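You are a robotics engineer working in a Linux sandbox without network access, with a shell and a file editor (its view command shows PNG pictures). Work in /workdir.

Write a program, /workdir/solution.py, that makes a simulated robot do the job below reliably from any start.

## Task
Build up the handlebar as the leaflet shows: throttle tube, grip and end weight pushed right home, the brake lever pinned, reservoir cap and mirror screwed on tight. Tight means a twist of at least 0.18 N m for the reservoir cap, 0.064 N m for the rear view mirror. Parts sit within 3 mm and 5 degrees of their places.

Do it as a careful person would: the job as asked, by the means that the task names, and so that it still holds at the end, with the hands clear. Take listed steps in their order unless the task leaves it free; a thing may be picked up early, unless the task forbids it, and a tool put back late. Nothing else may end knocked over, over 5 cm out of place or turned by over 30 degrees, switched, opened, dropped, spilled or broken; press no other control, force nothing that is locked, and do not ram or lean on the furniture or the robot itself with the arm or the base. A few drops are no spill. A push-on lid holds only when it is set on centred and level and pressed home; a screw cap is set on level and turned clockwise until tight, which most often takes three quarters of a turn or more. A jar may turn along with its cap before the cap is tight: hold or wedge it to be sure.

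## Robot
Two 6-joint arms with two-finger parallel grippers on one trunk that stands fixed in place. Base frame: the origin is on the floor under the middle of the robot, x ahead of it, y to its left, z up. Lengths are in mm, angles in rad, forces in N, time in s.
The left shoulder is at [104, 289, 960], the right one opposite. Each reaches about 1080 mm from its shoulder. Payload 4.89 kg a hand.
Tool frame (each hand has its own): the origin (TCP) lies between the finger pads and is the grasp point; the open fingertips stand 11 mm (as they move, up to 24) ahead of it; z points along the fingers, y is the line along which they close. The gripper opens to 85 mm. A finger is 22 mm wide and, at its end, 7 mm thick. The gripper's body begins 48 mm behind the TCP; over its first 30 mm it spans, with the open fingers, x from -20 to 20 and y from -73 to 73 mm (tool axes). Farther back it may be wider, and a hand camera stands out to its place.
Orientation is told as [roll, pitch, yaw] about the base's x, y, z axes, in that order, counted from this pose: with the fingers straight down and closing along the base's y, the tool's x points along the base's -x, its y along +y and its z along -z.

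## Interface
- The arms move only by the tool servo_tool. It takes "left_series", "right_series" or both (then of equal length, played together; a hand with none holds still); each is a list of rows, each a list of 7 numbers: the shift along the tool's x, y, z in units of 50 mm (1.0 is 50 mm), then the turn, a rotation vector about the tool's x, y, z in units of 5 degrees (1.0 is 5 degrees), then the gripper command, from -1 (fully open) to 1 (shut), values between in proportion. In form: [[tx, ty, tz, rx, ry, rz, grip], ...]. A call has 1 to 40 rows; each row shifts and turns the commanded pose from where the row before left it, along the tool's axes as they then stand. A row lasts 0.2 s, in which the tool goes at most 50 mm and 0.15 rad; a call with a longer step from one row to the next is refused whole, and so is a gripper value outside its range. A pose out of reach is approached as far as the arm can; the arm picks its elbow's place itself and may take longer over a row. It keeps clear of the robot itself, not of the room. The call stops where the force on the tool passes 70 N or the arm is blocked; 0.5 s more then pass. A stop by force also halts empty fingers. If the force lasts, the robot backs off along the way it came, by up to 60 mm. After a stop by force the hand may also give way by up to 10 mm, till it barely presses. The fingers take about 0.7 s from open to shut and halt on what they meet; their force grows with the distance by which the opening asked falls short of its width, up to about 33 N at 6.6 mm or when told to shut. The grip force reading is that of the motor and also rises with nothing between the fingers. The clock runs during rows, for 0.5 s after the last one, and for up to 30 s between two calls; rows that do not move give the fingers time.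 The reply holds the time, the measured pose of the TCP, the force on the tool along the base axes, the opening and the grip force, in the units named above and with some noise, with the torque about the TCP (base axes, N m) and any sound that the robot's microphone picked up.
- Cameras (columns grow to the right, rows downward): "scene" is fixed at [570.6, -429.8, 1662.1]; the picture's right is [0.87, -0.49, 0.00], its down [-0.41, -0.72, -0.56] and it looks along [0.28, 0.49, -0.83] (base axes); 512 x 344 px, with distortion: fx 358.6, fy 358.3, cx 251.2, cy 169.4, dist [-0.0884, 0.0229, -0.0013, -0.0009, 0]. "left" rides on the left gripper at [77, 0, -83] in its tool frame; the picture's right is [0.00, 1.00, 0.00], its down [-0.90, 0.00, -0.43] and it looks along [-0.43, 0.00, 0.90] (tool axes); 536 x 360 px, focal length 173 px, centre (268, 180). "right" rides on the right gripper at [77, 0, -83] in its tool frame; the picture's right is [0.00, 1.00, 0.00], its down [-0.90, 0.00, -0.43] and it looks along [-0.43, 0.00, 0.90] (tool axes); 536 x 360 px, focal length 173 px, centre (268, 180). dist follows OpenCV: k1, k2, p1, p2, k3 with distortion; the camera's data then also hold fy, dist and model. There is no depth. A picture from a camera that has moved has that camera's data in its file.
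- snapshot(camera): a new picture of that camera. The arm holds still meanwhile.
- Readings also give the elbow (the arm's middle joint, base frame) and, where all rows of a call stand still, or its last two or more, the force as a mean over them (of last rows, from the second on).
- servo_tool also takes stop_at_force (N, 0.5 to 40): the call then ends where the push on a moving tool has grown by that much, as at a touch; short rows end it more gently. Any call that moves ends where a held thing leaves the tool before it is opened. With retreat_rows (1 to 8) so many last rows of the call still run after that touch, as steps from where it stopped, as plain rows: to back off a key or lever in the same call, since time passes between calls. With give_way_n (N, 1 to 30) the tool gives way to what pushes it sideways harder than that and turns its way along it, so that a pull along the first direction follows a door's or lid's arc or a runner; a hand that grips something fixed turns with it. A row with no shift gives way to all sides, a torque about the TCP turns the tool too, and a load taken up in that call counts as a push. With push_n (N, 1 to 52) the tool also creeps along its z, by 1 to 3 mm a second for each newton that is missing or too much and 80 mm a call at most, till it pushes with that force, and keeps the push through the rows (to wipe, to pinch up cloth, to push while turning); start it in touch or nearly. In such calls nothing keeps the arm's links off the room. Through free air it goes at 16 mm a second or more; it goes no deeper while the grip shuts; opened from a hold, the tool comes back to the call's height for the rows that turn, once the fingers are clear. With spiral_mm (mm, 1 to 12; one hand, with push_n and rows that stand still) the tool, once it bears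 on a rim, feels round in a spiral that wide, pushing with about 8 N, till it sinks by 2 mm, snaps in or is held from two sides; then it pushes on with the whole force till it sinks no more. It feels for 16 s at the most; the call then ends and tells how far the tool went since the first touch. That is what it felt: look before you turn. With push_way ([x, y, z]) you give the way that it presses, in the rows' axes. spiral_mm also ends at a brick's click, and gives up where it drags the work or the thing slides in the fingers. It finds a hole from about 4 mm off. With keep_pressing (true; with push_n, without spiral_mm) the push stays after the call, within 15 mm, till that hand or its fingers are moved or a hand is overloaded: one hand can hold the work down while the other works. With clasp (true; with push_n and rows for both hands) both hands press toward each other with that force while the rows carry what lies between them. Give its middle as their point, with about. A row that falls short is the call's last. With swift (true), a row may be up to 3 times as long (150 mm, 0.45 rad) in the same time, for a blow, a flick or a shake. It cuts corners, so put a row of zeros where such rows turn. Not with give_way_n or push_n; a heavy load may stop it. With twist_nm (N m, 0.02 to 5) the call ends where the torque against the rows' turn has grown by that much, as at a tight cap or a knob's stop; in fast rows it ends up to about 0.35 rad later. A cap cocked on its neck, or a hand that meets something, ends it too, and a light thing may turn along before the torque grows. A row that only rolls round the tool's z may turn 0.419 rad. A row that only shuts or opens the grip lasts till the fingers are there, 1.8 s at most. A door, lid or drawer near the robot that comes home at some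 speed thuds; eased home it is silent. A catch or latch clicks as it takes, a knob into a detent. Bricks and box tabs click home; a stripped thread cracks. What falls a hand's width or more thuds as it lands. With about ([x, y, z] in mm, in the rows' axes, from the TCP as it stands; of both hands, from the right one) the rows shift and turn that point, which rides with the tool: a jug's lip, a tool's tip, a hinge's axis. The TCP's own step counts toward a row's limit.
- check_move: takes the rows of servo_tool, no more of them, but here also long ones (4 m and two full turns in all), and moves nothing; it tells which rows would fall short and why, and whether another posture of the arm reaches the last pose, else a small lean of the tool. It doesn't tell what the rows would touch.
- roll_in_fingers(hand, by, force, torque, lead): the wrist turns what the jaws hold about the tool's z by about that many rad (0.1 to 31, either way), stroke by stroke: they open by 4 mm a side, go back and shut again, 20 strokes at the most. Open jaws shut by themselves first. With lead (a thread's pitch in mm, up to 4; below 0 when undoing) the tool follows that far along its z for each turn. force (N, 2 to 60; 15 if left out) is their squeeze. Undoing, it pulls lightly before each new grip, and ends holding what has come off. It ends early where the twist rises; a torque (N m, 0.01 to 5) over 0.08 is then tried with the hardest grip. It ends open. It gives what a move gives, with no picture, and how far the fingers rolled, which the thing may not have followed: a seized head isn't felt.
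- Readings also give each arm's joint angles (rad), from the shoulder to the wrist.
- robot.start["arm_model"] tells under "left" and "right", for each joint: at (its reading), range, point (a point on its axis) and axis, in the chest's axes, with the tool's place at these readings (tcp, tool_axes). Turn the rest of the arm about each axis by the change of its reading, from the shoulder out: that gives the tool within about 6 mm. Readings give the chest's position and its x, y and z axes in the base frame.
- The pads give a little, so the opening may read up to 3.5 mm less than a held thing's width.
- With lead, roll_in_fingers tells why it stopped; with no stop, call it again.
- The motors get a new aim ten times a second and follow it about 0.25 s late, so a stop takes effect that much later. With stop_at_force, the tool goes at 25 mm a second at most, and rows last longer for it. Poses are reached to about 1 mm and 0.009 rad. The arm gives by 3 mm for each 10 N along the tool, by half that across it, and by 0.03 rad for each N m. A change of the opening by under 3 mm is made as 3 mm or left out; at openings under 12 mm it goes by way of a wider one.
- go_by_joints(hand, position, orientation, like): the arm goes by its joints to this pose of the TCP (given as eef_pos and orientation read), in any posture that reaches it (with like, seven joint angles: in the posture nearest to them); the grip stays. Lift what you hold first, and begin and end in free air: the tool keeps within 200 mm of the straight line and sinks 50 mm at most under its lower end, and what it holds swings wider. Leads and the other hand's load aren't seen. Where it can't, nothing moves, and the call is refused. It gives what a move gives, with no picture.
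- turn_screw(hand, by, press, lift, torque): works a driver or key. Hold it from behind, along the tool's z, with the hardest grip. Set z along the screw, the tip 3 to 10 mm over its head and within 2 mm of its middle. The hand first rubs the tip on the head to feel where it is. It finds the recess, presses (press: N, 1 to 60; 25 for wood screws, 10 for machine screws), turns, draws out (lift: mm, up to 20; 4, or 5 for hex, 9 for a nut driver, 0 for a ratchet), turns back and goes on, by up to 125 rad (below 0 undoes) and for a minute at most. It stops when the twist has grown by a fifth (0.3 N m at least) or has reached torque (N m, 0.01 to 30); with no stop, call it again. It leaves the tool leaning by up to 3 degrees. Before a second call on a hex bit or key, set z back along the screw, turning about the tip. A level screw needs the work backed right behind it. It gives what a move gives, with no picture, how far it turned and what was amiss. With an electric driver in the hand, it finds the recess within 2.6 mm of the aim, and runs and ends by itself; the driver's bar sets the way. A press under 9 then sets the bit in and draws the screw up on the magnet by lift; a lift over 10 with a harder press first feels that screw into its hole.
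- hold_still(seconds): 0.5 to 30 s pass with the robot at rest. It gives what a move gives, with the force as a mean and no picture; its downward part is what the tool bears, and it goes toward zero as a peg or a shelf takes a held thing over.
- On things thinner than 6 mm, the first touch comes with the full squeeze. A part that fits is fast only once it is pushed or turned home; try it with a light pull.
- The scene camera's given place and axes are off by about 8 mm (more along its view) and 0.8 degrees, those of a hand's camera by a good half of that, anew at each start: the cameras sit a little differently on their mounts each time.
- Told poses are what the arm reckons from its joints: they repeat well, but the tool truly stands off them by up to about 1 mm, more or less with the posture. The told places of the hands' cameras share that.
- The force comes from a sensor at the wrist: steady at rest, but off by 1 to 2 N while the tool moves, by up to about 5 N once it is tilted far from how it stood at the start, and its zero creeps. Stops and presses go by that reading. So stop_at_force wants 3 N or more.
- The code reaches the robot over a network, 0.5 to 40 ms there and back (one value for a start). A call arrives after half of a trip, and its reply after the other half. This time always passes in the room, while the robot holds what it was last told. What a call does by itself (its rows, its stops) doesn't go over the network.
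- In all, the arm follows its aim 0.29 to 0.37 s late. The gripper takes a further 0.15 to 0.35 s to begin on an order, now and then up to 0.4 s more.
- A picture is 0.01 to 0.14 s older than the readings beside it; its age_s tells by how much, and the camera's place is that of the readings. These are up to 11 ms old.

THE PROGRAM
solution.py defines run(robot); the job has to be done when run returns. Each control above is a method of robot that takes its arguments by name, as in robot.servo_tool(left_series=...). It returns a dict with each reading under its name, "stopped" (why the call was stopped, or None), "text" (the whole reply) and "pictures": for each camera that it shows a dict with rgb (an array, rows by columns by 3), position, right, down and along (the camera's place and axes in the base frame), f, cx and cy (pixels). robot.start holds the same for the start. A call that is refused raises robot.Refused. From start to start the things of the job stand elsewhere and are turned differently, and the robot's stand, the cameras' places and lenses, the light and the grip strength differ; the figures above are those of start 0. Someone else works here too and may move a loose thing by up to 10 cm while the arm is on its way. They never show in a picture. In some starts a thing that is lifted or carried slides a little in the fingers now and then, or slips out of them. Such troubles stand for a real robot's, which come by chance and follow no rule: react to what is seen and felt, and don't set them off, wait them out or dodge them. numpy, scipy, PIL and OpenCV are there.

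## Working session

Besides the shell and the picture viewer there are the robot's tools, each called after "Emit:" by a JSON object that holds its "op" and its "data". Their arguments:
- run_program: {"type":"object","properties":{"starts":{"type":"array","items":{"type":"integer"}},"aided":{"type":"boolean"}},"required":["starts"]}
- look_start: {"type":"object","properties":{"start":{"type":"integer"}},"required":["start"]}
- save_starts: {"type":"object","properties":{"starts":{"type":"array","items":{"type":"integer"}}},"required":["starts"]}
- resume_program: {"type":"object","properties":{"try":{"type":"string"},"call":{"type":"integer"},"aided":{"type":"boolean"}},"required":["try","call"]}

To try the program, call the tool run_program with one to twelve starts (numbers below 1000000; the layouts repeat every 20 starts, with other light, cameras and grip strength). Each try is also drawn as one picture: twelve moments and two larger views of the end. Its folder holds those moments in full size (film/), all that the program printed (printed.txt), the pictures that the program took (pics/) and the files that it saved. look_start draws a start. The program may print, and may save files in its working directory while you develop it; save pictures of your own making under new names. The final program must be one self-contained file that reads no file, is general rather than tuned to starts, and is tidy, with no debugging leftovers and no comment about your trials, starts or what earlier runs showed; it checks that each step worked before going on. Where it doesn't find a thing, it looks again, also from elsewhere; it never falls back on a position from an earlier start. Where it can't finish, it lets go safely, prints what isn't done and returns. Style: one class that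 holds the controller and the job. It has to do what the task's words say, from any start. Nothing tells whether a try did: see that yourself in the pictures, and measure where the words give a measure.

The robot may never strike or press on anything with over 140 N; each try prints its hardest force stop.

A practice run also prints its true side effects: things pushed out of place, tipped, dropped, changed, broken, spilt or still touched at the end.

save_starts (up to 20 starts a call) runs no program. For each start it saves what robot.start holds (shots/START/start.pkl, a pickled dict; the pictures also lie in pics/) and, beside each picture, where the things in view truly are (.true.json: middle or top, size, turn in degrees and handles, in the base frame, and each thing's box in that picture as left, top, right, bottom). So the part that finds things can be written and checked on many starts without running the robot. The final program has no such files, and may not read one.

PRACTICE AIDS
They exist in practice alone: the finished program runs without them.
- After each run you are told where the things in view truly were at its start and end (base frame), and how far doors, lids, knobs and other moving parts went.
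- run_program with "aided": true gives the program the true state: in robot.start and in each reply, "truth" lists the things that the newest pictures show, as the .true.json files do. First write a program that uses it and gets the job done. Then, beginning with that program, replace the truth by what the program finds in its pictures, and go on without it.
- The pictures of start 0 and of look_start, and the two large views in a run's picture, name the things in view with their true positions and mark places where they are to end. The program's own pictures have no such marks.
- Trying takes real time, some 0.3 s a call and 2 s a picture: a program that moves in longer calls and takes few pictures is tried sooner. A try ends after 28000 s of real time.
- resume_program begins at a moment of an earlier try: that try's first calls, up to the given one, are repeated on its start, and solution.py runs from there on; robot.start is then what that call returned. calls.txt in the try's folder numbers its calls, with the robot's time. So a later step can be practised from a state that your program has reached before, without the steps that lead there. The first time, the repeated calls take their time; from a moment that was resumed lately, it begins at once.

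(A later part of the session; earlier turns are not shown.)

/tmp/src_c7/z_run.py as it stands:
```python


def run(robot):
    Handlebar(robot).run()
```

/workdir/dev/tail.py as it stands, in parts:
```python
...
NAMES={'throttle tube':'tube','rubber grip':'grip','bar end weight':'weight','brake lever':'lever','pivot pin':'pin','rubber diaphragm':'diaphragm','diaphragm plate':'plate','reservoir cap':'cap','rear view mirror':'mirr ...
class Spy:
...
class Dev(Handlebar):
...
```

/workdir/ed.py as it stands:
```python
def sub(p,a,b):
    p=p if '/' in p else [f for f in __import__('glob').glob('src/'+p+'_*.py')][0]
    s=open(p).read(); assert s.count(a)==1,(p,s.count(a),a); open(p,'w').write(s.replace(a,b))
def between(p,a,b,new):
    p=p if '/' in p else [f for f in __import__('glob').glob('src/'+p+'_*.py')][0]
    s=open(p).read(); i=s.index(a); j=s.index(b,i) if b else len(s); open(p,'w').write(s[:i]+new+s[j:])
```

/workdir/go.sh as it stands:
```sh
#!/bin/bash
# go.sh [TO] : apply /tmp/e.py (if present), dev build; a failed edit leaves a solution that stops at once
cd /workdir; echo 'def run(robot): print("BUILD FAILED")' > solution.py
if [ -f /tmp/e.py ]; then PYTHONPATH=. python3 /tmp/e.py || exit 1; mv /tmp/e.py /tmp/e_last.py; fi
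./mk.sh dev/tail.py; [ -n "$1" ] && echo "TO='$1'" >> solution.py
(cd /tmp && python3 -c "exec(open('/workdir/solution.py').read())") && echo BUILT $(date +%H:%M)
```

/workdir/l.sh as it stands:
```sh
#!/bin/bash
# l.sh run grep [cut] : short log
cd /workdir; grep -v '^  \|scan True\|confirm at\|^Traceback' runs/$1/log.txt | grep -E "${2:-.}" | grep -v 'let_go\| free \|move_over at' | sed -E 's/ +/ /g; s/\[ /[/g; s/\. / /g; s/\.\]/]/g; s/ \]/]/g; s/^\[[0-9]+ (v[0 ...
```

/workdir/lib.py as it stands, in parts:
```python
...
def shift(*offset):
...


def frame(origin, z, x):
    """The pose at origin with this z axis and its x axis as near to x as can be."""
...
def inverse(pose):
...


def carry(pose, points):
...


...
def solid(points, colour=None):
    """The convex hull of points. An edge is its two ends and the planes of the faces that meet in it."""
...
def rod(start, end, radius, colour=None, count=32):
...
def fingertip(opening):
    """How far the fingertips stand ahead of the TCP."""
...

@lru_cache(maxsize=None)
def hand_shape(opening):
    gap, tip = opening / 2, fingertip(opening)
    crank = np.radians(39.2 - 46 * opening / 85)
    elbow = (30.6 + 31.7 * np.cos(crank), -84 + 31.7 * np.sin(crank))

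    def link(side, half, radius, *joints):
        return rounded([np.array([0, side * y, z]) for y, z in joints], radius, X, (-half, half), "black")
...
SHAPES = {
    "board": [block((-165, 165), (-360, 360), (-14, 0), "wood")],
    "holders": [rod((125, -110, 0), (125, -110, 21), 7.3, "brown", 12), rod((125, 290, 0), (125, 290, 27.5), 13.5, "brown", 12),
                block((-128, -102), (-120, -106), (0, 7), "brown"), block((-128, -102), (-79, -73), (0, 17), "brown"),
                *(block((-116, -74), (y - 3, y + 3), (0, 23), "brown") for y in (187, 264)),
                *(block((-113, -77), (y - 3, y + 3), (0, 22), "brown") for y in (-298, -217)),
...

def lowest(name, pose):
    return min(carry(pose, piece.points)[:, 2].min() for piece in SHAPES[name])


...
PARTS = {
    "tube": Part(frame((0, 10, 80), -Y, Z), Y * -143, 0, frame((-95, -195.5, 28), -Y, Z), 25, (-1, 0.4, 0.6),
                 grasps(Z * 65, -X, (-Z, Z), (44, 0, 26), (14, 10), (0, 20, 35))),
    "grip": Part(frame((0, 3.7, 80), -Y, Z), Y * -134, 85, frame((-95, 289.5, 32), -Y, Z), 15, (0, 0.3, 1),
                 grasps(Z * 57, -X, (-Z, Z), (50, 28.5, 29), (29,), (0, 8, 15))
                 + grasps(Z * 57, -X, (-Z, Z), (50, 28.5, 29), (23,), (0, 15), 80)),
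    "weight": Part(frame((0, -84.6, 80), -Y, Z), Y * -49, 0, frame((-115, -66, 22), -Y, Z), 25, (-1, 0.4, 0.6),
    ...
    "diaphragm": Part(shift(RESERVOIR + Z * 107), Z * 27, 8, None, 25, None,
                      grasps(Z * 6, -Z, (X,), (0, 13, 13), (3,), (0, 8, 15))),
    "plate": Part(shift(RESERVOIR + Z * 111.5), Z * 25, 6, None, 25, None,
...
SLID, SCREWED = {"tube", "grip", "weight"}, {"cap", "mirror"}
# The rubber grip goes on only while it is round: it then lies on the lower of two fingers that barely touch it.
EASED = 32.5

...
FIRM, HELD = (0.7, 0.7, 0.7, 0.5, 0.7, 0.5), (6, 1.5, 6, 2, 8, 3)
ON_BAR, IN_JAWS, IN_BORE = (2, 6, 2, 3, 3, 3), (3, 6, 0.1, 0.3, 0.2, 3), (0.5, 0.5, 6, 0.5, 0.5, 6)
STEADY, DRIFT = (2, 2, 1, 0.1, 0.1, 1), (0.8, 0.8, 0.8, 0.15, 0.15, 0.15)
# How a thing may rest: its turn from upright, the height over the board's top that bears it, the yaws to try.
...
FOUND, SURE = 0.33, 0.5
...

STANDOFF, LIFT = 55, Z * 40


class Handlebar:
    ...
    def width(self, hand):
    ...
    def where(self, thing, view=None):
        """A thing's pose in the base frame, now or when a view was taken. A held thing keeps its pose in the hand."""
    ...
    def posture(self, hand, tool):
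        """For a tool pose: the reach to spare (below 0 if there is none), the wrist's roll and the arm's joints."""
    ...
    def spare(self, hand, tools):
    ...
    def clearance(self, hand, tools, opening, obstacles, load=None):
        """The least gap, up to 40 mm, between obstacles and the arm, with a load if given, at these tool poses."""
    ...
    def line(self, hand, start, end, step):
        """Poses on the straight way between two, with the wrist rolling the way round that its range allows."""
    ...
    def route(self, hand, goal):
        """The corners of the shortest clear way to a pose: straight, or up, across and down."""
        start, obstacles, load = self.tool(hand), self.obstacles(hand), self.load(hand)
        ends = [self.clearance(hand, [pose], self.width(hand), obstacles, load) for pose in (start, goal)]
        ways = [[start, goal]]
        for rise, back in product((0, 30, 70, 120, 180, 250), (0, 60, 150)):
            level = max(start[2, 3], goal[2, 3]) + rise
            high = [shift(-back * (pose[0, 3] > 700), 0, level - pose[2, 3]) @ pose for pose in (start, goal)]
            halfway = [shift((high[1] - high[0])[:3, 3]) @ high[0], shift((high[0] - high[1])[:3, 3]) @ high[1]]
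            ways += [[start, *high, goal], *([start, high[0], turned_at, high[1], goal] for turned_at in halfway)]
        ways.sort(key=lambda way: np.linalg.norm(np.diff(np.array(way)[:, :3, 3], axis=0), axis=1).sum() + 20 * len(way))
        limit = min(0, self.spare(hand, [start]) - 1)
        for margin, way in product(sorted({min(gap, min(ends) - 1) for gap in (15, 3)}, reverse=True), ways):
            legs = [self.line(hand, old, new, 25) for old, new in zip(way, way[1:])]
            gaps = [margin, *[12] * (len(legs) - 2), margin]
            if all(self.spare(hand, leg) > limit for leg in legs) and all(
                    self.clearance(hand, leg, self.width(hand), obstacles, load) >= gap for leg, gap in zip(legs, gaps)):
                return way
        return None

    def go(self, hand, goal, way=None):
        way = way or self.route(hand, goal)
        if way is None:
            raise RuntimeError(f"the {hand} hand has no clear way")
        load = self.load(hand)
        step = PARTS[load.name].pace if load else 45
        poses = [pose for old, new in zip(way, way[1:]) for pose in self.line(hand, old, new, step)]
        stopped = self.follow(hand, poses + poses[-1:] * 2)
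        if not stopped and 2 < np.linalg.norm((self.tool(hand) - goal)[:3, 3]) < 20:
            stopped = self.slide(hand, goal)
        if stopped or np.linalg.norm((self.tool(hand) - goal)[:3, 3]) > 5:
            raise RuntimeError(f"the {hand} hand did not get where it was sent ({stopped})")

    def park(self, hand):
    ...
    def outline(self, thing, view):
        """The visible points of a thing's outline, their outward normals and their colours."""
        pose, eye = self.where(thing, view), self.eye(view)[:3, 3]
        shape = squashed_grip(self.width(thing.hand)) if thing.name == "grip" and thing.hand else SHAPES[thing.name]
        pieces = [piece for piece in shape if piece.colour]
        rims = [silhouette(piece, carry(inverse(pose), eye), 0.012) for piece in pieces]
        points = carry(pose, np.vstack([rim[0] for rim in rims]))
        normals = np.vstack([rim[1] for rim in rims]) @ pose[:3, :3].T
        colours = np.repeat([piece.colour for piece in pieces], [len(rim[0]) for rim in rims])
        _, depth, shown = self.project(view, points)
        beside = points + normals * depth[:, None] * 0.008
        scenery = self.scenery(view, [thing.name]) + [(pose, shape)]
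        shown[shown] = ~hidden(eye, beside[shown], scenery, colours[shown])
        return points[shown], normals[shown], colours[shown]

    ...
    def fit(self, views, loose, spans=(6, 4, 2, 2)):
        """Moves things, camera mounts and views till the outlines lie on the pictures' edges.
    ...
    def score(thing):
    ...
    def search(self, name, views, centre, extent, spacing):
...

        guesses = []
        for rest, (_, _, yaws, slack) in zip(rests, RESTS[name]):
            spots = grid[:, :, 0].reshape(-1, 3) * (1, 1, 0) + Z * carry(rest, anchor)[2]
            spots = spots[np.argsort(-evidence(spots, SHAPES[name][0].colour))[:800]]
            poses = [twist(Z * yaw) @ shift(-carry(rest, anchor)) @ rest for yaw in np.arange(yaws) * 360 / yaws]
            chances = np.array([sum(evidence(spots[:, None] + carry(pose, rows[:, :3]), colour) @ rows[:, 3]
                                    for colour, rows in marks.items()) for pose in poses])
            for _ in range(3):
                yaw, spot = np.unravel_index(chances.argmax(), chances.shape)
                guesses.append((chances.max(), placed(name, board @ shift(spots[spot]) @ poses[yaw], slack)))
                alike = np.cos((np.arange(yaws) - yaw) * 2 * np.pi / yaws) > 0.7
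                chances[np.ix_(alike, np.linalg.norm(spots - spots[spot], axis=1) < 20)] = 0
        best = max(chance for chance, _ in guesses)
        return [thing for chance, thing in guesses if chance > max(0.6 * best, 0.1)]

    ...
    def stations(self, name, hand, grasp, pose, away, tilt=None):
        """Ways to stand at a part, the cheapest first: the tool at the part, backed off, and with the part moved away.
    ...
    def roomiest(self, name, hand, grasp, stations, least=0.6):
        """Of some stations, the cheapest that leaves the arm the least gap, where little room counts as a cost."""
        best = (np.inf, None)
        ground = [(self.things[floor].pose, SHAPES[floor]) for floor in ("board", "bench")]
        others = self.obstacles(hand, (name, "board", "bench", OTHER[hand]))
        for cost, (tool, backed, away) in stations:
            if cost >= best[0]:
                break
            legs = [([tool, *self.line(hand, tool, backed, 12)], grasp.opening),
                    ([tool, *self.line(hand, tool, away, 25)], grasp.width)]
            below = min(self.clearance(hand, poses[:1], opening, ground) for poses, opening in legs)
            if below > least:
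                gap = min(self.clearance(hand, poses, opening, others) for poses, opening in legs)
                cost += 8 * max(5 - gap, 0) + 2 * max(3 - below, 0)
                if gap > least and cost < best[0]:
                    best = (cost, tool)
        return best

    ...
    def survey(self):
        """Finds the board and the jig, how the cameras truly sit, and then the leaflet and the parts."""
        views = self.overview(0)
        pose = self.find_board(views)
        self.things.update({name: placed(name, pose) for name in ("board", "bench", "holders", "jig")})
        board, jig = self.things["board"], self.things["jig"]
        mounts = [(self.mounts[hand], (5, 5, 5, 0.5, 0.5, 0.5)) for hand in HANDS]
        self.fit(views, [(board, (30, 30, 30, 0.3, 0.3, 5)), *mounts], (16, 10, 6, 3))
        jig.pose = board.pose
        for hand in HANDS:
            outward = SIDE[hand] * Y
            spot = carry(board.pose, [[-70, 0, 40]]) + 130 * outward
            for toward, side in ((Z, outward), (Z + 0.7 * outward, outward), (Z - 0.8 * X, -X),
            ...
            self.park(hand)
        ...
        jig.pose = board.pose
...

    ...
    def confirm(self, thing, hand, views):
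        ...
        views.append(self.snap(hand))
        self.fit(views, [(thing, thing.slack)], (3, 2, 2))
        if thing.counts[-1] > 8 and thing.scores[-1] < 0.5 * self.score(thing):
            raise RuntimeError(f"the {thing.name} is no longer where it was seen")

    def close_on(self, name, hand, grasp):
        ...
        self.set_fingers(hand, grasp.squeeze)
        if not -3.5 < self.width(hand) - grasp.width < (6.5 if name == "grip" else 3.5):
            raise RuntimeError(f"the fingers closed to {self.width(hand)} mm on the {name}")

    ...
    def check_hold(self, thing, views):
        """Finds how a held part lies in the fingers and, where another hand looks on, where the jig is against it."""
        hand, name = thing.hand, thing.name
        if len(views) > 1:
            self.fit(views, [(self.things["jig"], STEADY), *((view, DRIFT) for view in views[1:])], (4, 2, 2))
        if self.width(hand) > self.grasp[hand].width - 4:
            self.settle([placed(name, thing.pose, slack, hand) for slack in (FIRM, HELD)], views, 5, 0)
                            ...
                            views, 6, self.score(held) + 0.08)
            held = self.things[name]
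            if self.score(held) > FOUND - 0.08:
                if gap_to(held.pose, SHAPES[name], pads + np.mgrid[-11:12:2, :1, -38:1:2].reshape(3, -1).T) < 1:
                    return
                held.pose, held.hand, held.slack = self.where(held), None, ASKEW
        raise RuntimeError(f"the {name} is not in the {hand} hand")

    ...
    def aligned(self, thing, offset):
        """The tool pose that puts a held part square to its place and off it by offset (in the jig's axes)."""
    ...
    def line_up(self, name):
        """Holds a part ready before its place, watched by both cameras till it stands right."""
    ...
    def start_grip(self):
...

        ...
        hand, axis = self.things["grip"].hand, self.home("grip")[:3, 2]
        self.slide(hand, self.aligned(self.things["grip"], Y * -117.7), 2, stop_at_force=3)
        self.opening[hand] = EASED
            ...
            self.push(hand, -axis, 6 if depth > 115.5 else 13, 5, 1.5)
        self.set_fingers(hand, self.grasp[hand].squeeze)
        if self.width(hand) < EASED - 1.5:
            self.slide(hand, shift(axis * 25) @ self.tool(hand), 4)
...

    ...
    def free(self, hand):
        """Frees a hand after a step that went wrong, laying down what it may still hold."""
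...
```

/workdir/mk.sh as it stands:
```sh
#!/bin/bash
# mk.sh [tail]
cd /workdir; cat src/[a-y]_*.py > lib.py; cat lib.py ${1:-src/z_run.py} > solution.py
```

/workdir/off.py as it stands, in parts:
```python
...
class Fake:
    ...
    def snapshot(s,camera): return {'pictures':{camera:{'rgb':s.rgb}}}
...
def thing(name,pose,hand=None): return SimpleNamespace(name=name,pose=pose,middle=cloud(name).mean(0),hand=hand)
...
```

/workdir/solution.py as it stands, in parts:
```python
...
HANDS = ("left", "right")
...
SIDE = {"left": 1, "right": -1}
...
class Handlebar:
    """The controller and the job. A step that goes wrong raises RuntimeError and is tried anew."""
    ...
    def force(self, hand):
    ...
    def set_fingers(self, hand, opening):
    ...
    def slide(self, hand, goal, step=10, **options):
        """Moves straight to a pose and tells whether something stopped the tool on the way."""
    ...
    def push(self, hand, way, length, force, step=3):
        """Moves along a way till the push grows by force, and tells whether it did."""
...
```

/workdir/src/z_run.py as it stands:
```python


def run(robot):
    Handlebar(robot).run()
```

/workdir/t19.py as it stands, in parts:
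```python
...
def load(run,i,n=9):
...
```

```bash
cd /workdir; cat > t32.py <<'E'
exec(open('t19.py').read())
h,v=load('054_start22',47,22); t=h.things['grip']; hand=t.hand
h.check_hold(t,[v]); t=h.things['grip']
pose=h.things['board'].pose@PARTS['grip'].holder
grasp=h.grasp[hand]._replace(pose=inverse(t.pose))
tool=h.roomiest('grip',hand,grasp,h.stations('grip',hand,grasp,pose,LIFT),-4)[1]; goal=shift(LIFT)@tool; start=h.tool(hand)
print(start,goal,sep='\n'); print(h.posture(hand,start)[:2],h.posture(hand,goal)[:2])
for nm,p in (('start',start),('goal',goal)):
  for dz in (0,20,50,100,150):
    q=shift(Z*dz)@p
    print(nm,dz,round(h.spare(hand,[q])),{k:round(g,1) for k,o in h.things.items() if k!='grip' and (g:=h.clearance(hand,[q],h.width(hand),[(h.where(o),SHAPES[k])],t))<20})
for dz in (0,50,100,150):
  a=shift(Z*dz)@start; b=shift(Z*(a[2,3]-goal[2,3]))@goal
  print(dz,[round(h.spare(hand,[p])) for p in h.line(hand,a,b,25)])
E
timeout 100 python3 t32.py
```

```text
[[  -0.33    0.94   -0.01  856.  ]
 [   0.94    0.33    0.03 -274.7 ]
 [   0.03    0.     -1.    826.8 ]
 [   0.      0.      0.      1.  ]]
[[ -0.     1.     0.   708.87]
 [  1.     0.    -0.   103.67]
 [ -0.     0.    -1.   841.96]
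 [  0.     0.     0.     1.  ]]
(np.float64(103.72330931045008), np.float64(70.78392631348068)) (np.float64(77.87437027124406), np.float64(119.55482879334987))
start 0 104 {'jig': np.float64(8.3), 'tube': np.float64(6.3)}
start 20 100 {'jig': np.float64(1.8), 'tube': np.float64(-0.2)}
start 50 94 {'jig': np.float64(12.5), 'tube': np.float64(10.5)}
start 100 81 {}
start 150 66 {}
goal 0 78 {}
goal 20 74 {}
goal 50 68 {}
goal 100 55 {}
goal 150 38 {}
0 [108, 112, 115, 117, 119, 120, 120, 119, 118, 116, 113, 109, 105, 100, 94, 87, 80]
50 [99, 102, 105, 108, 109, 110, 110, 110, 108, 106, 103, 100, 95, 90, 85, 78, 71]
100 [86, 90, 93, 95, 96, 97, 97, 97, 95, 93, 90, 87, 83, 78, 72, 66, 59]
150 [70, 73, 76, 79, 80, 81, 81, 80, 79, 77, 74, 71, 67, 62, 56, 50, 43]
```

```bash
cd /workdir; ./l.sh 054_start6 'diaphragm' 150 | head -44; for r in 054_start21 053_start16; do ./l.sh $r 'diaphragm' 150 | head -14; done
```

```text
v106 diaphragm locate at [-90.6 317.6 6.7] tilt 0 s.73/72,.82/71,.69/70 ERR [-0.3 -0.5 -0.1] tilt 0
v109 diaphragm take at [-90.6 317.8 6.7] tilt 0 s.73/73,.81/71,.67/70,.73/62,.60/76,.54/68 l w14.1 F[0 -0.6 1.8]
v110 diaphragm hold at [-91 318.2 47] tilt 0 s.63/70 l w14.1 F[-0.1 -0.2 -0.8] ERR [0.3 -0.9 0.2] tilt 0
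v112 diaphragm hold off [-0 -0.2 26.2] 0.3 s.38/69,.72/28 l w14.1 F[0.5 0.2 -0.4] ERR [-0.4 -0.6 0.6] tilt 0
v112 diaphragm line_up off [-0 -0 27] 0.3 s.38/69,.72/28 l w14.1 F[0.4 -0.7 -0.5]
v112 diaphragm push False off [-0.2 -0.2 0.1] 0.3 s.38/69,.72/28 l w14.5 F[-0.4 -0.1 5.2]
v112 diaphragm feed True off [-0.2 -0.2 0.1] 0.3 s.38/69,.72/28 l w14.5 F[-0.4 -0.1 5.2]
v120 diaphragm scan False
v124 diaphragm scan False
v133 diaphragm scan False
v133 diaphragm locate FAILED the diaphragm is nowhere to be seen
v133 diaphragm free
v133 diaphragm free
v137 diaphragm scan False
v146 diaphragm scan False
v150 diaphragm scan False
v154 diaphragm scan False
v159 diaphragm locate at [127.3 378.9 -6.7] tilt 0 s.72/59,.64/66,.58/82 ERR [-0.4 -0.2 0.5] tilt 0
v162 diaphragm take at [127.3 378.9 -6.4] tilt 1 s.69/68,.68/67,.58/82,.52/68,.44/55,.39/58 l w14.1 F[0.5 0.2 1.4]
v163 diaphragm hold at [127.4 378.5 32.3] tilt 1 s.47/58 l w14.5 F[-0.7 -0.5 -0.7] ERR [-0.3 -0.6 0.5] tilt 0
v163 diaphragm push True at [-114.5 18.5 15.2] tilt 0 s.47/58 l w12.8 F[1.7 -0.5 1.2]
v169 diaphragm locate at [-106 47 6.8] tilt 1 s.76/74,.84/71,.79/87 ERR [-0.7 -0.1 0.1] tilt 0
v172 diaphragm take at [-105.9 46.9 7] tilt 0 s.72/75,.84/71,.78/88,.82/64,.69/76,.71/65 l w14.5 F[0.1 0.3 2.7]
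v173 diaphragm hold at [-105.5 47.2 46.6] tilt 0 s.68/70 l w14.1 F[0.2 0.3 -0.8] ERR [-0.2 -0.9 0.9] tilt 0
v175 diaphragm hold FAILED the diaphragm is not in the left hand off [-2.7 -0.2 5] 13.3 s.52/32,.25/34 ERR [-1.9 -0.6 5.1] tilt 0
v175 diaphragm line_up FAILED the diaphragm is not in the left hand off [-2.7 -0.2 5] 13.3 s.52/32,.25/34 ERR [-1.9 -0.6 5.1] tilt 0
v178 diaphragm locate off [0.9 0.3 -0.5] 0.3 s.83/45,.64/59,.81/25 ERR [-0.1 -0.7 -0.2] tilt 0
== diaphragm cpu 65
v88 diaphragm locate at [-73.2 371.4 -0.1] tilt 35 s.71/63,.72/87,.70/71 ERR [0 0.4 0.8] tilt 36
v91 diaphragm take at [-73.1 371.2 0.1] tilt 35 s.66/66,.73/86,.69/72,.63/64,.47/76,.45/65 l w14.0 F[1.1 3.1 2.1]
v92 diaphragm hold at [-73.7 371.6 40.6] tilt 35 s.63/72 l w14.0 F[0.7 1.6 0] ERR [-0.5 0.7 1.6] tilt 34
v94 diaphragm hold off [1.2 -0 26.1] 0.1 s.44/72,.70/28 l w14.0 F[-0.3 0.4 0.4] ERR [-0.1 0.6 0.9] tilt 1
v94 diaphragm line_up off [-0.3 0.2 27.9] 0.2 s.44/72,.70/28 l w14.0 F[-0.2 0.5 -0.1]
v94 diaphragm push False off [0.6 0.4 1.6] 0.4 s.44/72,.70/28 l w14.0 F[1.2 -0.2 9.8]
v94 diaphragm feed True off [0.6 0.4 1.6] 0.4 s.44/72,.70/28 l w14.0 F[1.2 -0.2 9.8]
v97 diaphragm locate off [0.5 -0.1 -0.1] 0.3 s.80/48,.81/44,.85/19 ERR [-0.5 0.4 0.7] tilt 0
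== diaphragm cpu 9
```

```bash
cd /workdir; cat > t33.py <<'E'
exec(open('t19.py').read())
for i in (112,113,114,115,116,120,124,133,137,146,150,154):
    d=pickle.load(open(f'runs/054_start6/v{i:03d}.pkl','rb')); r=d['reply']
    T={NAMES.get(t['name']):t for t in r['truth'] or []}.get('diaphragm')
    print(i,d['camera'][0],r['time_s'],r['left_grip_width'],r['left_finger_force'],r['left_eef_pos'],T and (T['centre'],T['tilt']))
E
timeout 100 python3 t33.py; grep -n . runs/054_start6/calls.txt | sed -n 1,3p | cut -c1-200; grep 'diaphragm' runs/054_start6/log.txt | sed -n 8,14p | cut -c1-100; NO=1 SC=2 timeout 100 python3 sh.py diaphragm 054_start6:111,113,114,115
```

```text
112 r 626.9 14.1 0.1 [847.4, 79.4, 915.0] ([848.0, 80.0, 893.0], 0)
113 l 645.6 0.0 0.1 [859.6, 54.8, 950.5] ([871.0, 60.0, 934.0], 36)
114 l 648.8 0.0 0.1 [879.6, 135.8, 925.9] ([879.0, 134.0, 905.0], 8)
115 l 652.6 0.0 0.0 [904.1, 96.8, 932.1] ([902.0, 84.0, 916.0], 42)
116 l 660.5 0.0 0.0 [742.2, 72.1, 854.7] ([758.0, 78.0, 841.0], 49)
120 r 680.5 0.0 0.0 [500.3, 480.4, 1100.5] ([500.0, 481.0, 1080.0], 0)
124 r 699.8 0.0 0.0 [500.2, 480.2, 1101.6] ([500.0, 481.0, 1081.0], 0)
133 r 738.6 0.0 0.0 [500.6, 480.8, 1099.6] ([501.0, 481.0, 1078.0], 0)
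137 r 757.6 0.0 0.1 [500.0, 479.8, 1099.8] ([500.0, 480.0, 1079.0], 0)
146 r 797.8 0.0 0.0 [500.3, 480.0, 1100.2] ([500.0, 481.0, 1079.0], 0)
150 r 815.8 0.0 0.0 [500.2, 480.1, 1099.9] ([500.0, 481.0, 1078.0], 0)
154 r 831.0 0.0 19.7 [500.6, 480.2, 1100.1] ([932.0, 349.0, 746.0], 0)
1:1 2.3 s servo_tool
2:2 4.5 s servo_tool
3:3 4.5 s snapshot
[303 v112 629s] diaphragm line_up off [-0. -0. 27.] 0.3 s.38/69,.72/28 l w14.1 F[ 0.4 -0.7 -0.5]
[304 v112 632s] diaphragm push False off [-0.2 -0.2  0.1] 0.3 s.38/69,.72/28 l w14.5 F[-0.4 -0.1  5.
[304 v112 632s] diaphragm feed True off [-0.2 -0.2  0.1] 0.3 s.38/69,.72/28 l w14.5 F[-0.4 -0.1  5.2
[306 v112 640s] diaphragm let_go off [-0.2 -0.2  0.1] 0.3 s.38/69,.72/28
[325 v120 683s] diaphragm scan False
[336 v124 702s] diaphragm scan False
[346 v128 718s] diaphragm scan True at [  0.8 166.9  18.1] tilt 66 s.56/10,.27/22,.45/9,.63/6
054_start6 111 l ([848.0, 80.0, 893.0], 0, 71.0) tool [847.  79. 915.] [-0. -0. -1.]
054_start6 113 l ([871.0, 60.0, 934.0], 36, 81.0) tool [860.  55. 950.] [ 0.54  0.24 -0.81]
054_start6 114 l ([879.0, 134.0, 905.0], 8, 140.0) tool [880. 136. 926.] [-0.07 -0.12 -0.99]
054_start6 115 l ([902.0, 84.0, 916.0], 42, 40.0) tool [904.  97. 932.] [-0.12 -0.65 -0.75]
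```

View /workdir/v/a.png

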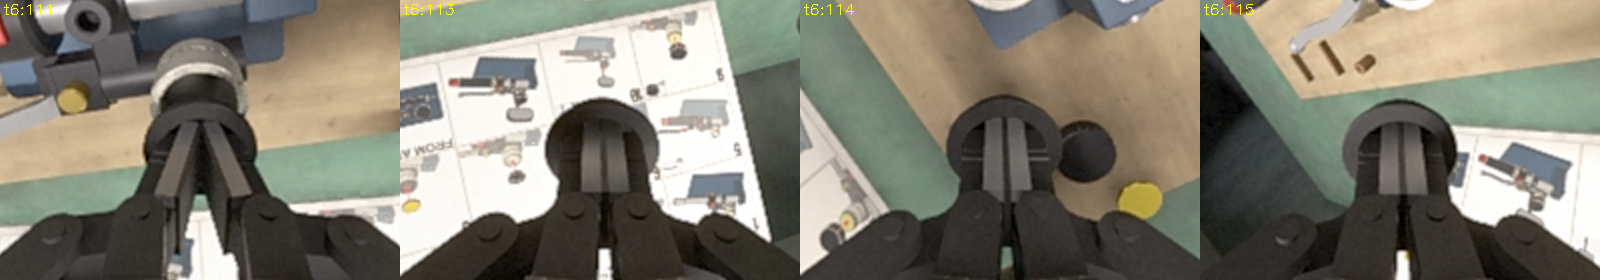

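```bash
cd /workdir; cat > t33.py <<'E'
exec(open('t19.py').read())
for run,l in (('054_start21',(88,89,90,91,92,93,95,96,97)),('054_start6',(107,108,109,110,111,151,152,153,155,160,161,162,163,164,165,170,172,173,174,176))):
  for i in l:
    d=pickle.load(open(f'runs/{run}/v{i:03d}.pkl','rb')); r=d['reply']
    T={NAMES.get(t['name']):t for t in r['truth'] or []}.get('diaphragm')
    print(i,d['camera'][0],r['time_s'],r['left_grip_width'],r['left_finger_force'],r['left_eef_pos'][2],T and (T['centre'],T['tilt']))
E
timeout 100 python3 t33.py
```

```text
88 l 499.0 85.2 0.0 816.0 ([731.0, 291.0, 753.0], 36)
89 l 507.2 0.0 26.5 816.6 ([731.0, 291.0, 753.0], 36)
90 l 510.1 0.0 25.7 780.3 ([731.0, 291.0, 753.0], 36)
91 l 511.6 0.0 25.3 771.3 ([731.0, 291.0, 753.0], 36)
92 l 515.3 14.0 0.1 811.7 ([731.0, 291.0, 793.0], 34)
93 l 520.5 14.0 0.0 914.5 ([849.0, 30.0, 893.0], 1)
95 l 538.3 0.0 26.0 953.1 ([848.0, 30.0, 867.0], 0)
96 l 540.8 0.0 26.0 934.7 ([848.0, 30.0, 867.0], 0)
97 l 543.2 0.0 25.1 932.5 ([848.0, 30.0, 867.0], 0)
107 l 609.3 0.0 13.3 836.2 ([714.0, 288.0, 760.0], 0)
108 l 612.0 0.0 13.9 793.1 ([714.0, 288.0, 760.0], 0)
109 l 613.5 0.0 13.7 781.0 ([714.0, 288.0, 760.0], 0)
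110 l 617.0 14.1 0.1 821.7 ([713.0, 289.0, 800.0], 0)
111 l 621.8 14.1 0.1 915.0 ([848.0, 80.0, 893.0], 0)
151 l 821.6 0.0 0.0 1090.3 ([617.0, 251.0, 1069.0], 10)
152 l 823.7 0.0 0.0 1089.9 ([811.0, 280.0, 1071.0], 30)
153 r 828.8 0.0 20.3 1100.1 ([932.0, 349.0, 746.0], 0)
155 l 838.5 0.0 20.3 1090.2 ([932.0, 349.0, 746.0], 0)
160 l 872.2 0.0 20.5 820.4 ([932.0, 349.0, 746.0], 0)
161 l 874.9 0.0 19.9 779.4 ([932.0, 349.0, 746.0], 0)
162 l 876.4 0.0 15.4 768.5 ([932.0, 349.0, 746.0], 0)
163 l 879.8 14.5 0.0 808.2 ([932.0, 349.0, 785.0], 0)
164 r 900.7 0.0 19.9 1099.7 ([699.0, 17.0, 760.0], 0)
165 r 904.8 0.0 20.4 1099.7 ([699.0, 17.0, 760.0], 0)
170 l 935.4 0.0 20.2 836.9 ([699.0, 17.0, 760.0], 0)
172 l 939.5 0.0 19.9 781.7 ([699.0, 17.0, 760.0], 0)
173 l 943.0 14.1 0.0 822.0 ([699.0, 18.0, 799.0], 0)
174 l 946.9 12.8 0.1 915.7 ([848.0, 80.0, 867.0], 0)
176 l 963.1 0.0 20.3 954.9 ([848.0, 80.0, 867.0], 0)
```

```bash
cd /workdir; ./mk.sh dev/tail.py; cat >> solution.py <<'E'
def run(robot):
    h = Dev.__new__(Dev); h.robot = Spy(robot); h.reply = dict(robot.start); h.opening = {'left': 13, 'right': 85}; h.shoulders = {s: np.array([60, SIDE[s]*420, 960.]) for s in HANDS}
    L = 'left'; t0 = h.tool(L)
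    def say(tag):
        o = robot.snapshot(camera=L); t = [t for t in o['truth'] if 'rubber diaphragm' == t['name']]
        print(tag, h.width(L), h.reply['left_finger_force'], h.force(L), (h.tool(L) - t0)[:3, 3], t and (t[0]['centre'], t[0]['tilt']))
    say('start')
    for w in (4, 0):
        h.set_fingers(L, w); say(f'w{w}')
    for w, rel in ((13, 4), (13, 0), (9, 0), (9, 3), (6, 0), (18, 0), (13, 0)):
        h.slide(L, t0); h.set_fingers(L, w); say(f'open {w}')
        h.slide(L, shift(Z * 20) @ t0); say('  lifted')
        h.push(L, -Z, 23, 12); h.set_fingers(L, rel); say(f'  released {rel}')
        h.slide(L, shift(Z * 20) @ t0); say('  up'); h.set_fingers(L, 0)
E
sed -n 300,308p runs/054_start6/calls.txt
```

```text
300 625.9 s servo_tool
301 626.9 s servo_tool
302 626.9 s snapshot
303 629.1 s servo_tool
304 632.1 s servo_tool
305 638.0 s servo_tool
306 639.8 s servo_tool
307 643.5 s servo_tool
308 645.6 s servo_tool
```

Emit:
{"op": "resume_program", "data": {"try": "054_start6", "call": 304, "aided": true}}

```text
start 6: the program crashed; ended at 641 s after 11 calls; force stops 0; side effects: bar diaphragm is still touched; picture: runs/055_start6/film.png
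truly, at the start (base frame, mm): throttle tube middle [709.0, -288.0, 782.0], turned -39.0 degrees; rubber grip middle [709.0, 200.0, 786.0], turned -120.0 degrees; bar end weight middle [689.0, -126.0, 776.0], turned -92.0 degrees; brake lever middle [911.0, -265.0, 770.0], turned -90.0 degrees; pivot pin middle [960.0, -124.0, 760.0], turned -147.0 degrees; rubber diaphragm middle [642.0, 260.0, 760.0], turned 79.0 degrees; diaphragm plate middle [843.0, 317.0, 759.0], turned -171.0 degrees; reservoir cap middle [864.0, 249.0, 763.0], turned 152.0 degrees; rear view mirror middle [929.0, 265.0, 835.0], turned -90.0 degrees
truly, at the end (base frame, mm): throttle tube middle [804.0, -83.0, 833.0], turned -180.0 degrees; rubber grip middle [804.0, -86.0, 833.0], turned 179.0 degrees; bar end weight middle [804.0, -145.0, 833.0], turned 90.0 degrees; brake lever middle [854.0, -50.0, 832.0], turned -91.0 degrees; pivot pin middle [844.0, 20.0, 839.0], turned 179.0 degrees; rubber diaphragm middle [848.0, 81.0, 867.0], turned 71.0 degrees; diaphragm plate middle [843.0, 317.0, 759.0], turned -171.0 degrees; reservoir cap middle [864.0, 249.0, 763.0], turned 152.0 degrees; rear view mirror middle [929.0, 265.0, 835.0], turned -90.0 degrees; handlebar middle [819.0, -4.0, 812.0], turned -90.0 degrees; handlebar board middle [804.0, -30.0, 761.0], turned -90.0 degrees; handlebar leaflet middle [1138.0, 46.0, 873.0], turned -93.0 degrees
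start 14.5 0.1 [-0.4 -0.1  5.2] [0. 0. 0.] ([848.0, 80.0, 867.0], 0)
w4 0.0 15.3 [0.5 0.  3. ] [-0.1  0.  -1.4] ([848.0, 80.0, 867.0], 0)
w0 0.0 15.1 [ 0.1 -0.2  3. ] [-0.1  0.  -1.4] ([848.0, 80.0, 867.0], 0)
open 13 13.7 0.1 [ 0.5 -0.7  2.3] [-0.1 -0.1 -0.6] ([848.0, 80.0, 867.0], 0)
  lifted 13.7 0.0 [ 0.7 -0.8 -0.7] [ 0.6  0.6 19.4] ([848.0, 81.0, 887.0], 0)
Traceback (most recent call last):
  File "solution.py", line 1505, in run
    h.push(L, -Z, 23, 12); h.set_fingers(L, rel); say(f'  released {rel}')
    ~~~~~~^^^^^^^^^^^^^^^
  File "solution.py", line 1475, in g
    s.note(k + (f' {r}' if isinstance(r, (bool, np.bool_)) else '')); return r
    ~~~~~~^^^^^^^^^^^^^^^^^^^^^^^^^^^^^^^^^^^^^^^^^^^^^^^^^^^^^^^^^^
  File "solution.py", line 1453, in note
    t = s.things.get(s.cur); o = f"[{s.robot.n} v{s.nv} {s.reply['time_s']:.0f}s] {s.cur} {tag}"
        ^^^^^^^^
AttributeError: 'Dev' object has no attribute 'things'
```

```bash
cd /workdir; python3 - <<'E'
s=open('solution.py').read()
s=s.replace("h = Dev.__new__(Dev); h.robot","h = Handlebar.__new__(Handlebar); h.robot").replace("for w in (4, 0):","for w in (0, 0, 13, 0):").replace("print(tag, h.width(L)","print(tag, h.reply['time_s'], h.width(L)")
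open('solution.py','w').write(s)
E
```

```text
(no output)
```

Emit:
{"op": "resume_program", "data": {"try": "054_start6", "call": 304, "aided": true}}

```text
start 6: the program ran to its end; ended at 720 s after 86 calls; force stops 0; side effects: none; picture: runs/056_start6/film.png
truly, at the start (base frame, mm): throttle tube middle [709.0, -288.0, 782.0], turned -39.0 degrees; rubber grip middle [709.0, 200.0, 786.0], turned -120.0 degrees; bar end weight middle [689.0, -126.0, 776.0], turned -92.0 degrees; brake lever middle [911.0, -265.0, 770.0], turned -90.0 degrees; pivot pin middle [960.0, -124.0, 760.0], turned -147.0 degrees; rubber diaphragm middle [642.0, 260.0, 760.0], turned 79.0 degrees; diaphragm plate middle [843.0, 317.0, 759.0], turned -171.0 degrees; reservoir cap middle [864.0, 249.0, 763.0], turned 152.0 degrees; rear view mirror middle [929.0, 265.0, 835.0], turned -90.0 degrees
truly, at the end (base frame, mm): throttle tube middle [804.0, -83.0, 833.0], turned 180.0 degrees; rubber grip middle [804.0, -86.0, 833.0], turned 179.0 degrees; bar end weight middle [804.0, -145.0, 833.0], turned 90.0 degrees; brake lever middle [854.0, -50.0, 832.0], turned -91.0 degrees; pivot pin middle [844.0, 20.0, 839.0], turned 179.0 degrees; rubber diaphragm middle [848.0, 80.0, 867.0], turned 80.0 degrees; diaphragm plate middle [843.0, 317.0, 759.0], turned -171.0 degrees; reservoir cap middle [864.0, 249.0, 763.0], turned 152.0 degrees; rear view mirror middle [929.0, 265.0, 835.0], turned -90.0 degrees; handlebar middle [819.0, -4.0, 812.0], turned -90.0 degrees; handlebar board middle [804.0, -30.0, 761.0], turned -90.0 degrees; handlebar leaflet middle [1138.0, 46.0, 873.0], turned -93.0 degrees
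([848.0, 80.0, 867.0], 0)
w13 640.4 13.2 0.0 [ 0.3 -0.2  4.1] [-0.2  0.  -0.7] ([848.0, 80.0, 867.0], 0)
w0 642.3 0.0 15.0 [0.6 0.2 3.6] [-0.1 -0.2 -1.4] ([848.0, 80.0, 867.0], 0)
open 13 649.1 14.1 0.2 [ 0.4 -0.3  2.1] [-0.1 -0.1 -0.2] ([848.0, 80.0, 867.0], 0)
  lifted 650.6 14.1 0.0 [ 0.7 -0.4 -0.3] [-0.1  0.1 18.7] ([848.0, 80.0, 886.0], 1)
  released 4 654.8 0.0 15.4 [-0.4  0.   6.1] [ 0.4  0.4 -1.6] ([848.0, 80.0, 867.0], 0)
  up 655.9 4.0 0.1 [ 0.1  0.  -0.3] [-0.5 -0.3 15.5] ([848.0, 80.0, 867.0], 0)
open 13 660.1 14.1 0.0 [ 0.6 -0.2  2.6] [-0.4 -0.3  0.9] ([847.0, 80.0, 867.0], 0)
  lifted 661.4 14.1 0.0 [ 0.4  0.1 -0.2] [ 0.2  0.2 18.7] ([848.0, 80.0, 883.0], 1)
  released 0 665.6 0.0 20.1 [ 0.3 -0.1  0.2] [0.2 0.1 2.1] ([848.0, 80.0, 867.0], 0)
  up 666.9 0.0 19.9 [ 0.3  0.  -0.6] [ 0.4  0.1 19.6] ([848.0, 80.0, 867.0], 0)
open 9 671.1 8.8 0.1 [0.5 0.  0.1] [0.2 0.2 0.3] ([848.0, 80.0, 867.0], 0)
  lifted 672.4 8.8 0.1 [ 0.5 -0.3 -1. ] [-0.8 -0.3 20.3] ([847.0, 80.0, 887.0], 0)
  released 0 676.1 0.0 2.4 [ 0.4 -0.9 -0.7] [ 0.7 -0.1  1.7] ([848.0, 80.0, 867.0], 0)
  up 677.4 0.0 2.0 [ 0.9 -0.3 -0.5] [ 0.4 -0.3 20. ] ([848.0, 80.0, 867.0], 0)
open 9 682.1 8.4 0.0 [ 1.1 -0.2  0.2] [-0.4  0.   0.2] ([847.0, 80.0, 867.0], 0)
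  lifted 683.3 7.1 0.0 [ 0.  -0.1 -0.4] [-0.7  0.2 19.7] ([848.0, 80.0, 887.0], 2)
  released 3 687.1 0.0 0.1 [-0.6 -0.1  4. ] [ 0.   0.6 -1.4] ([848.0, 80.0, 867.0], 0)
  up 688.2 2.3 0.0 [ 0.4  0.3 -0.9] [ 0.3 -0.5 17.6] ([848.0, 80.0, 867.0], 0)
open 6 692.3 6.1 0.0 [ 0.7 -0.3 -0.3] [-0.3  0.1 -0.4] ([847.0, 80.0, 867.0], 0)
  lifted 693.7 6.1 0.1 [ 0.  -0.4 -0.3] [-0.1  0.1 20. ] ([848.0, 80.0, 887.0], 0)
  released 0 697.9 0.0 14.9 [-0.7 -0.8  4.6] [-0.3 -0.5 -1.4] ([848.0, 80.0, 867.0], 0)
  up 698.9 0.0 15.3 [ 0.1 -0.2 -0.8] [ 0.6  0.3 15. ] ([848.0, 80.0, 867.0], 0)
open 18 702.5 19.9 0.1 [ 0.5  0.  -0.1] [ 0.  -0.3  0.2] ([847.0, 80.0, 867.0], 0)
  lifted 703.8 18.1 0.0 [ 0.   0.1 -0.3] [ 0.2  0.3 20. ] ([848.0, 79.0, 871.0], 13)
  released 0 707.4 0.0 20.8 [0.  0.1 0.1] [-0.2  0.   7.9] ([848.0, 80.0, 867.0], 0)
  up 708.6 0.0 20.3 [ 0.1  0.1 -1. ] [ 0.1  0.1 19.8] ([848.0, 80.0, 867.0], 0)
open 13 712.3 14.1 0.1 [ 0.9 -0.2  1.8] [-0.1  0.4  0.1] ([848.0, 80.0, 867.0], 0)
  lifted 713.5 14.1 0.1 [ 0.   0.2 -0.4] [ 0.1  0.1 19.6] ([848.0, 80.0, 886.0], 0)
  released 0 717.8 0.0 15.5 [-0.5  0.4  4.4] [-0.2 -0.3 -1.4] ([848.0, 80.0, 867.0], 0)
  up 718.7 0.0 18.5 [-0.1  0.3 -0.9] [ 0.3  0.4 14.6] ([848.0, 80.0, 867.0], 0)
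```

```bash
cd /workdir; cat > /tmp/e.py <<'E'
from ed import *
# routes
between('d','        ends = [self.clearance(hand, [pose]','    def go(self','''        least = min(self.clearance(hand, [pose], self.width(hand), obstacles, load) for pose in (start, goal)) - 1
        limit = min(0, self.spare(hand, [start]) - 1)

        def clear(corners, gap):
            poses = [pose for old, new in zip(corners, corners[1:]) for pose in self.line(hand, old, new, 25)]
            return self.spare(hand, poses) > limit and self.clearance(hand, poses, self.width(hand), obstacles, load) >= gap

        def over(pose, level):
            return [shift(x, y, level - pose[2, 3]) @ pose for x, y in SIDESTEPS if x >= 0 or pose[0, 3] + x > 550]

        for margin in sorted({min(gap, least) for gap in (15, 3)}, reverse=True):
            if clear([start, goal], margin):
                return [start, goal]
            for level in max(start[2, 3], goal[2, 3]) + np.array([0, 30, 70, 120, 180, 250]):
                ups = islice((up for up in over(start, level) if clear([start, up], margin)), 3)
                downs = islice((down for down in over(goal, level) if clear([down, goal], margin)), 3)
                for up, down in product(ups, downs):
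                    way = (down - up)[:3, 3]
                    for turned_at in ([], [shift(way) @ up], [shift(-way) @ down]):
                        if clear([up, *turned_at, down], 12):
                            return [start, up, *turned_at, down, goal]
        return None

''')
sub('d','The corners of the shortest clear way','The corners of a clear way')
sub('c','STANDOFF, LIFT = 55, Z * 40','STANDOFF, LIFT = 55, Z * 40\nSIDESTEPS = ((0, 0), (-60, 0), (-150, 0), (50, 0), (0, 50), (0, -50))')
# jig outline with what is on its bar
sub('c','''def lowest(''','''@lru_cache(maxsize=None)
def mounted(name):
    """A part's solids at its place, in the jig's frame."""
    return [solid(carry(PARTS[name].home, piece.points), piece.colour) for piece in SHAPES[name]]


def lowest(''')
sub('e','''        pieces = [piece for piece in shape if piece.colour]
        rims''','''        if thing.name == "jig":
            shape = shape + [piece for name in sorted(self.done & SLID) for piece in mounted(name)]
        pieces = [piece for piece in shape if piece.colour]
        rims''')
sub('c','(0.8, 0.8, 0.8, 0.15, 0.15, 0.15)','(2, 2, 1.5, 0.15, 0.15, 0.15)')
sub('g','''        if len(views) > 1:
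            self.fit(views, [(self.things["jig"], STEADY), *((view, DRIFT) for view in views[1:])], (4, 2, 2))
''','''        loose = [(self.things["jig"], STEADY), *((view, DRIFT) for view in views[1:])]
        if views[1:]:
            self.fit(views, loose, (7, 4, 2))
''')
sub('g','''            held = self.things[name]
            if self.score(held) > FOUND - 0.08:
''','''            held = self.things[name]
            if self.score(held) > FOUND - 0.08:
                if views[1:]:
                    self.fit(views, [(held, FIRM), *loose], (2, 2))
''')
sub('g','''        self.fit(views, [(thing, thing.slack)], (3, 2, 2))
        if thing.counts''','''        self.fit(views, [(thing, thing.slack), *((view, DRIFT) for view in views if view.camera != hand)], (4, 2, 2))
        if thing.counts''')
# grip
sub('c','(50, 28.5, 29), (29,)','(50, 23, 24), (29,)')
sub('c','(50, 28.5, 29), (23,)','(50, 23, 24), (23,)')
sub('c','''EASED = 32.5''','''GENTLE, EASED = 28.5, 32.5''')
sub('g','''< (6.5 if name == "grip" else 3.5)''','''< (11 if name == "grip" else 3.5)''')
sub('g','''        for _ in range(3):
            self.line_up(name)
''','''        if name == "grip":
            self.set_fingers(hand, GENTLE)
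        for _ in range(3):
            self.line_up(name)
''')
sub('g','''        self.slide(hand, self.aligned(self.things["grip"], Y * -117.7)''','''        if carry(self.things["grip"].pose, Z * 57)[2] > fingertip(GENTLE) - 17:
            raise RuntimeError("the grip has slid to the fingers' ends")
        self.slide(hand, self.aligned(self.things["grip"], Y * -117.7)''')
sub('g','''        self.set_fingers(hand, self.grasp[hand].squeeze)
        if self.width(hand) < EASED - 1.5:''','''        self.set_fingers(hand, GENTLE)
        if self.width(hand) < EASED - 1.5:''')
# diaphragm, holder
sub('c','(0, 13, 13), (3,)','(0, 9, 9), (3,)')
sub('b','rod((125, -110, 0), (125, -110, 21), 7.3, "brown", 12)','rod((125, -110, 0), (125, -110, 23.3), 7.7, "brown", 12)')
# ground may be brushed
sub('f','''            if below > least:
''','''            if below > least - 1.2:
''')
sub('f','2 * max(3 - below, 0)','2 * max(3 - below, 0) + 100 * max(least - below, 0)')
# recovery
sub('g','''            for hand in HANDS:
                self.free(hand)
''','''            for hand in sorted(HANDS, key=lambda side: self.grasp[side] is not None):
                self.free(hand)
                with suppress(RuntimeError):
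                    self.park(hand)
''')
E
./go.sh; timeout 100 python3 t32.py | head -0; cat >> t32.py <<'E'
t0=time.time(); w=h.route(hand,goal); print(time.time()-t0,[p[:3,3] for p in w])
E
timeout 100 python3 t32.py | tail -1; ./l.sh 054_start8 grip 150 | head -16
```

```text
BUILT 01:55
2.652312755584717 [array([ 856. , -274.7,  826.8]), array([ 906.  , -274.7 ,  911.96]), array([558.87, 103.67, 911.96]), array([708.87, 103.67, 841.96])]
v27 grip locate at [-94.8 231.8 32.8] tilt 90 s.67/140,.73/137,.68/116 ERR [0.1 1 0.9] tilt 90
v30 grip take at [-93.9 231.8 35.5] tilt 90 s.60/139,.65/141,.63/116,.38/163,.28/157,.28/148 r w29.2 F[0.1 -0.1 1.7]
v31 grip hold at [-93.3 229.2 62.2] tilt 99 s.64/103 r w29.2 F[0.1 -0.7 -0.5] ERR [1.6 -2.7 -0.7] tilt 98
v33 grip hold off [-0 2.5 135.9] 0.9 s.52/104,.32/58 r w29.2 F[-1.2 0.8 2.7] ERR [0.6 -2.3 -1.5] tilt 90
v35 grip hold off [0.8 1 136.2] 0.2 s.49/104,.47/58 r w29.2 F[-1.6 0.5 2.9] ERR [0.6 -2.4 -1.3] tilt 90
v35 grip line_up off [-0.7 -0.6 134.1] 0.3 s.49/104,.47/58 r w29.2 F[-1.7 0.2 3]
v37 grip hold off [0.1 -2.7 124.3] 7.1 s.44/101,.50/53 r w32.5 F[-2 -0.7 2.4] ERR [1.5 -2 -1.4] tilt 92
v37 grip straighten off [0.2 -0.1 123.7] 0.2 s.44/101,.50/53 r w32.5 F[-1.6 0.8 2.6]
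v37 grip push False off [-0.3 -0.2 117.7] 0.2 s.44/101,.50/53 r w32.5 F[-1.6 -0.4 2.5]
v39 grip hold off [1.3 1.4 123.3] 3.8 s.55/97,.46/47 r w32.5 F[-1.6 -0.4 2.5] ERR [0.3 -3 -1.1] tilt 91
v39 grip straighten off [0.9 0.3 122.8] 0.2 s.55/97,.46/47 r w32.5 F[-1.3 0.2 2.6]
v39 grip push False off [0.1 -0.2 117.1] 0.2 s.55/97,.46/47 r w32.5 F[-1.7 -1 2.4]
v41 grip hold off [0.8 -0.5 123] 4.1 s.45/97,.52/50 r w32.5 F[-1.7 -1 2.4] ERR [0.5 -3.5 -1.5] tilt 92
v41 grip straighten off [0.6 0.4 123] 0.2 s.45/97,.52/50 r w32.5 F[-1.6 0.4 2.9]
v41 grip push False off [0.2 0.2 116.9] 0.2 s.45/97,.52/50 r w32.5 F[-2 -0.2 2.4]
v43 grip hold off [-0.3 1 119.2] 12.5 s.50/79,.64/46 r w32.5 F[-2 -0.2 2.4] ERR [-0.3 -1.6 -1.3] tilt 95Exception ignored on flushing sys.stdout:
BrokenPipeError: [Errno 32] Broken pipe
```

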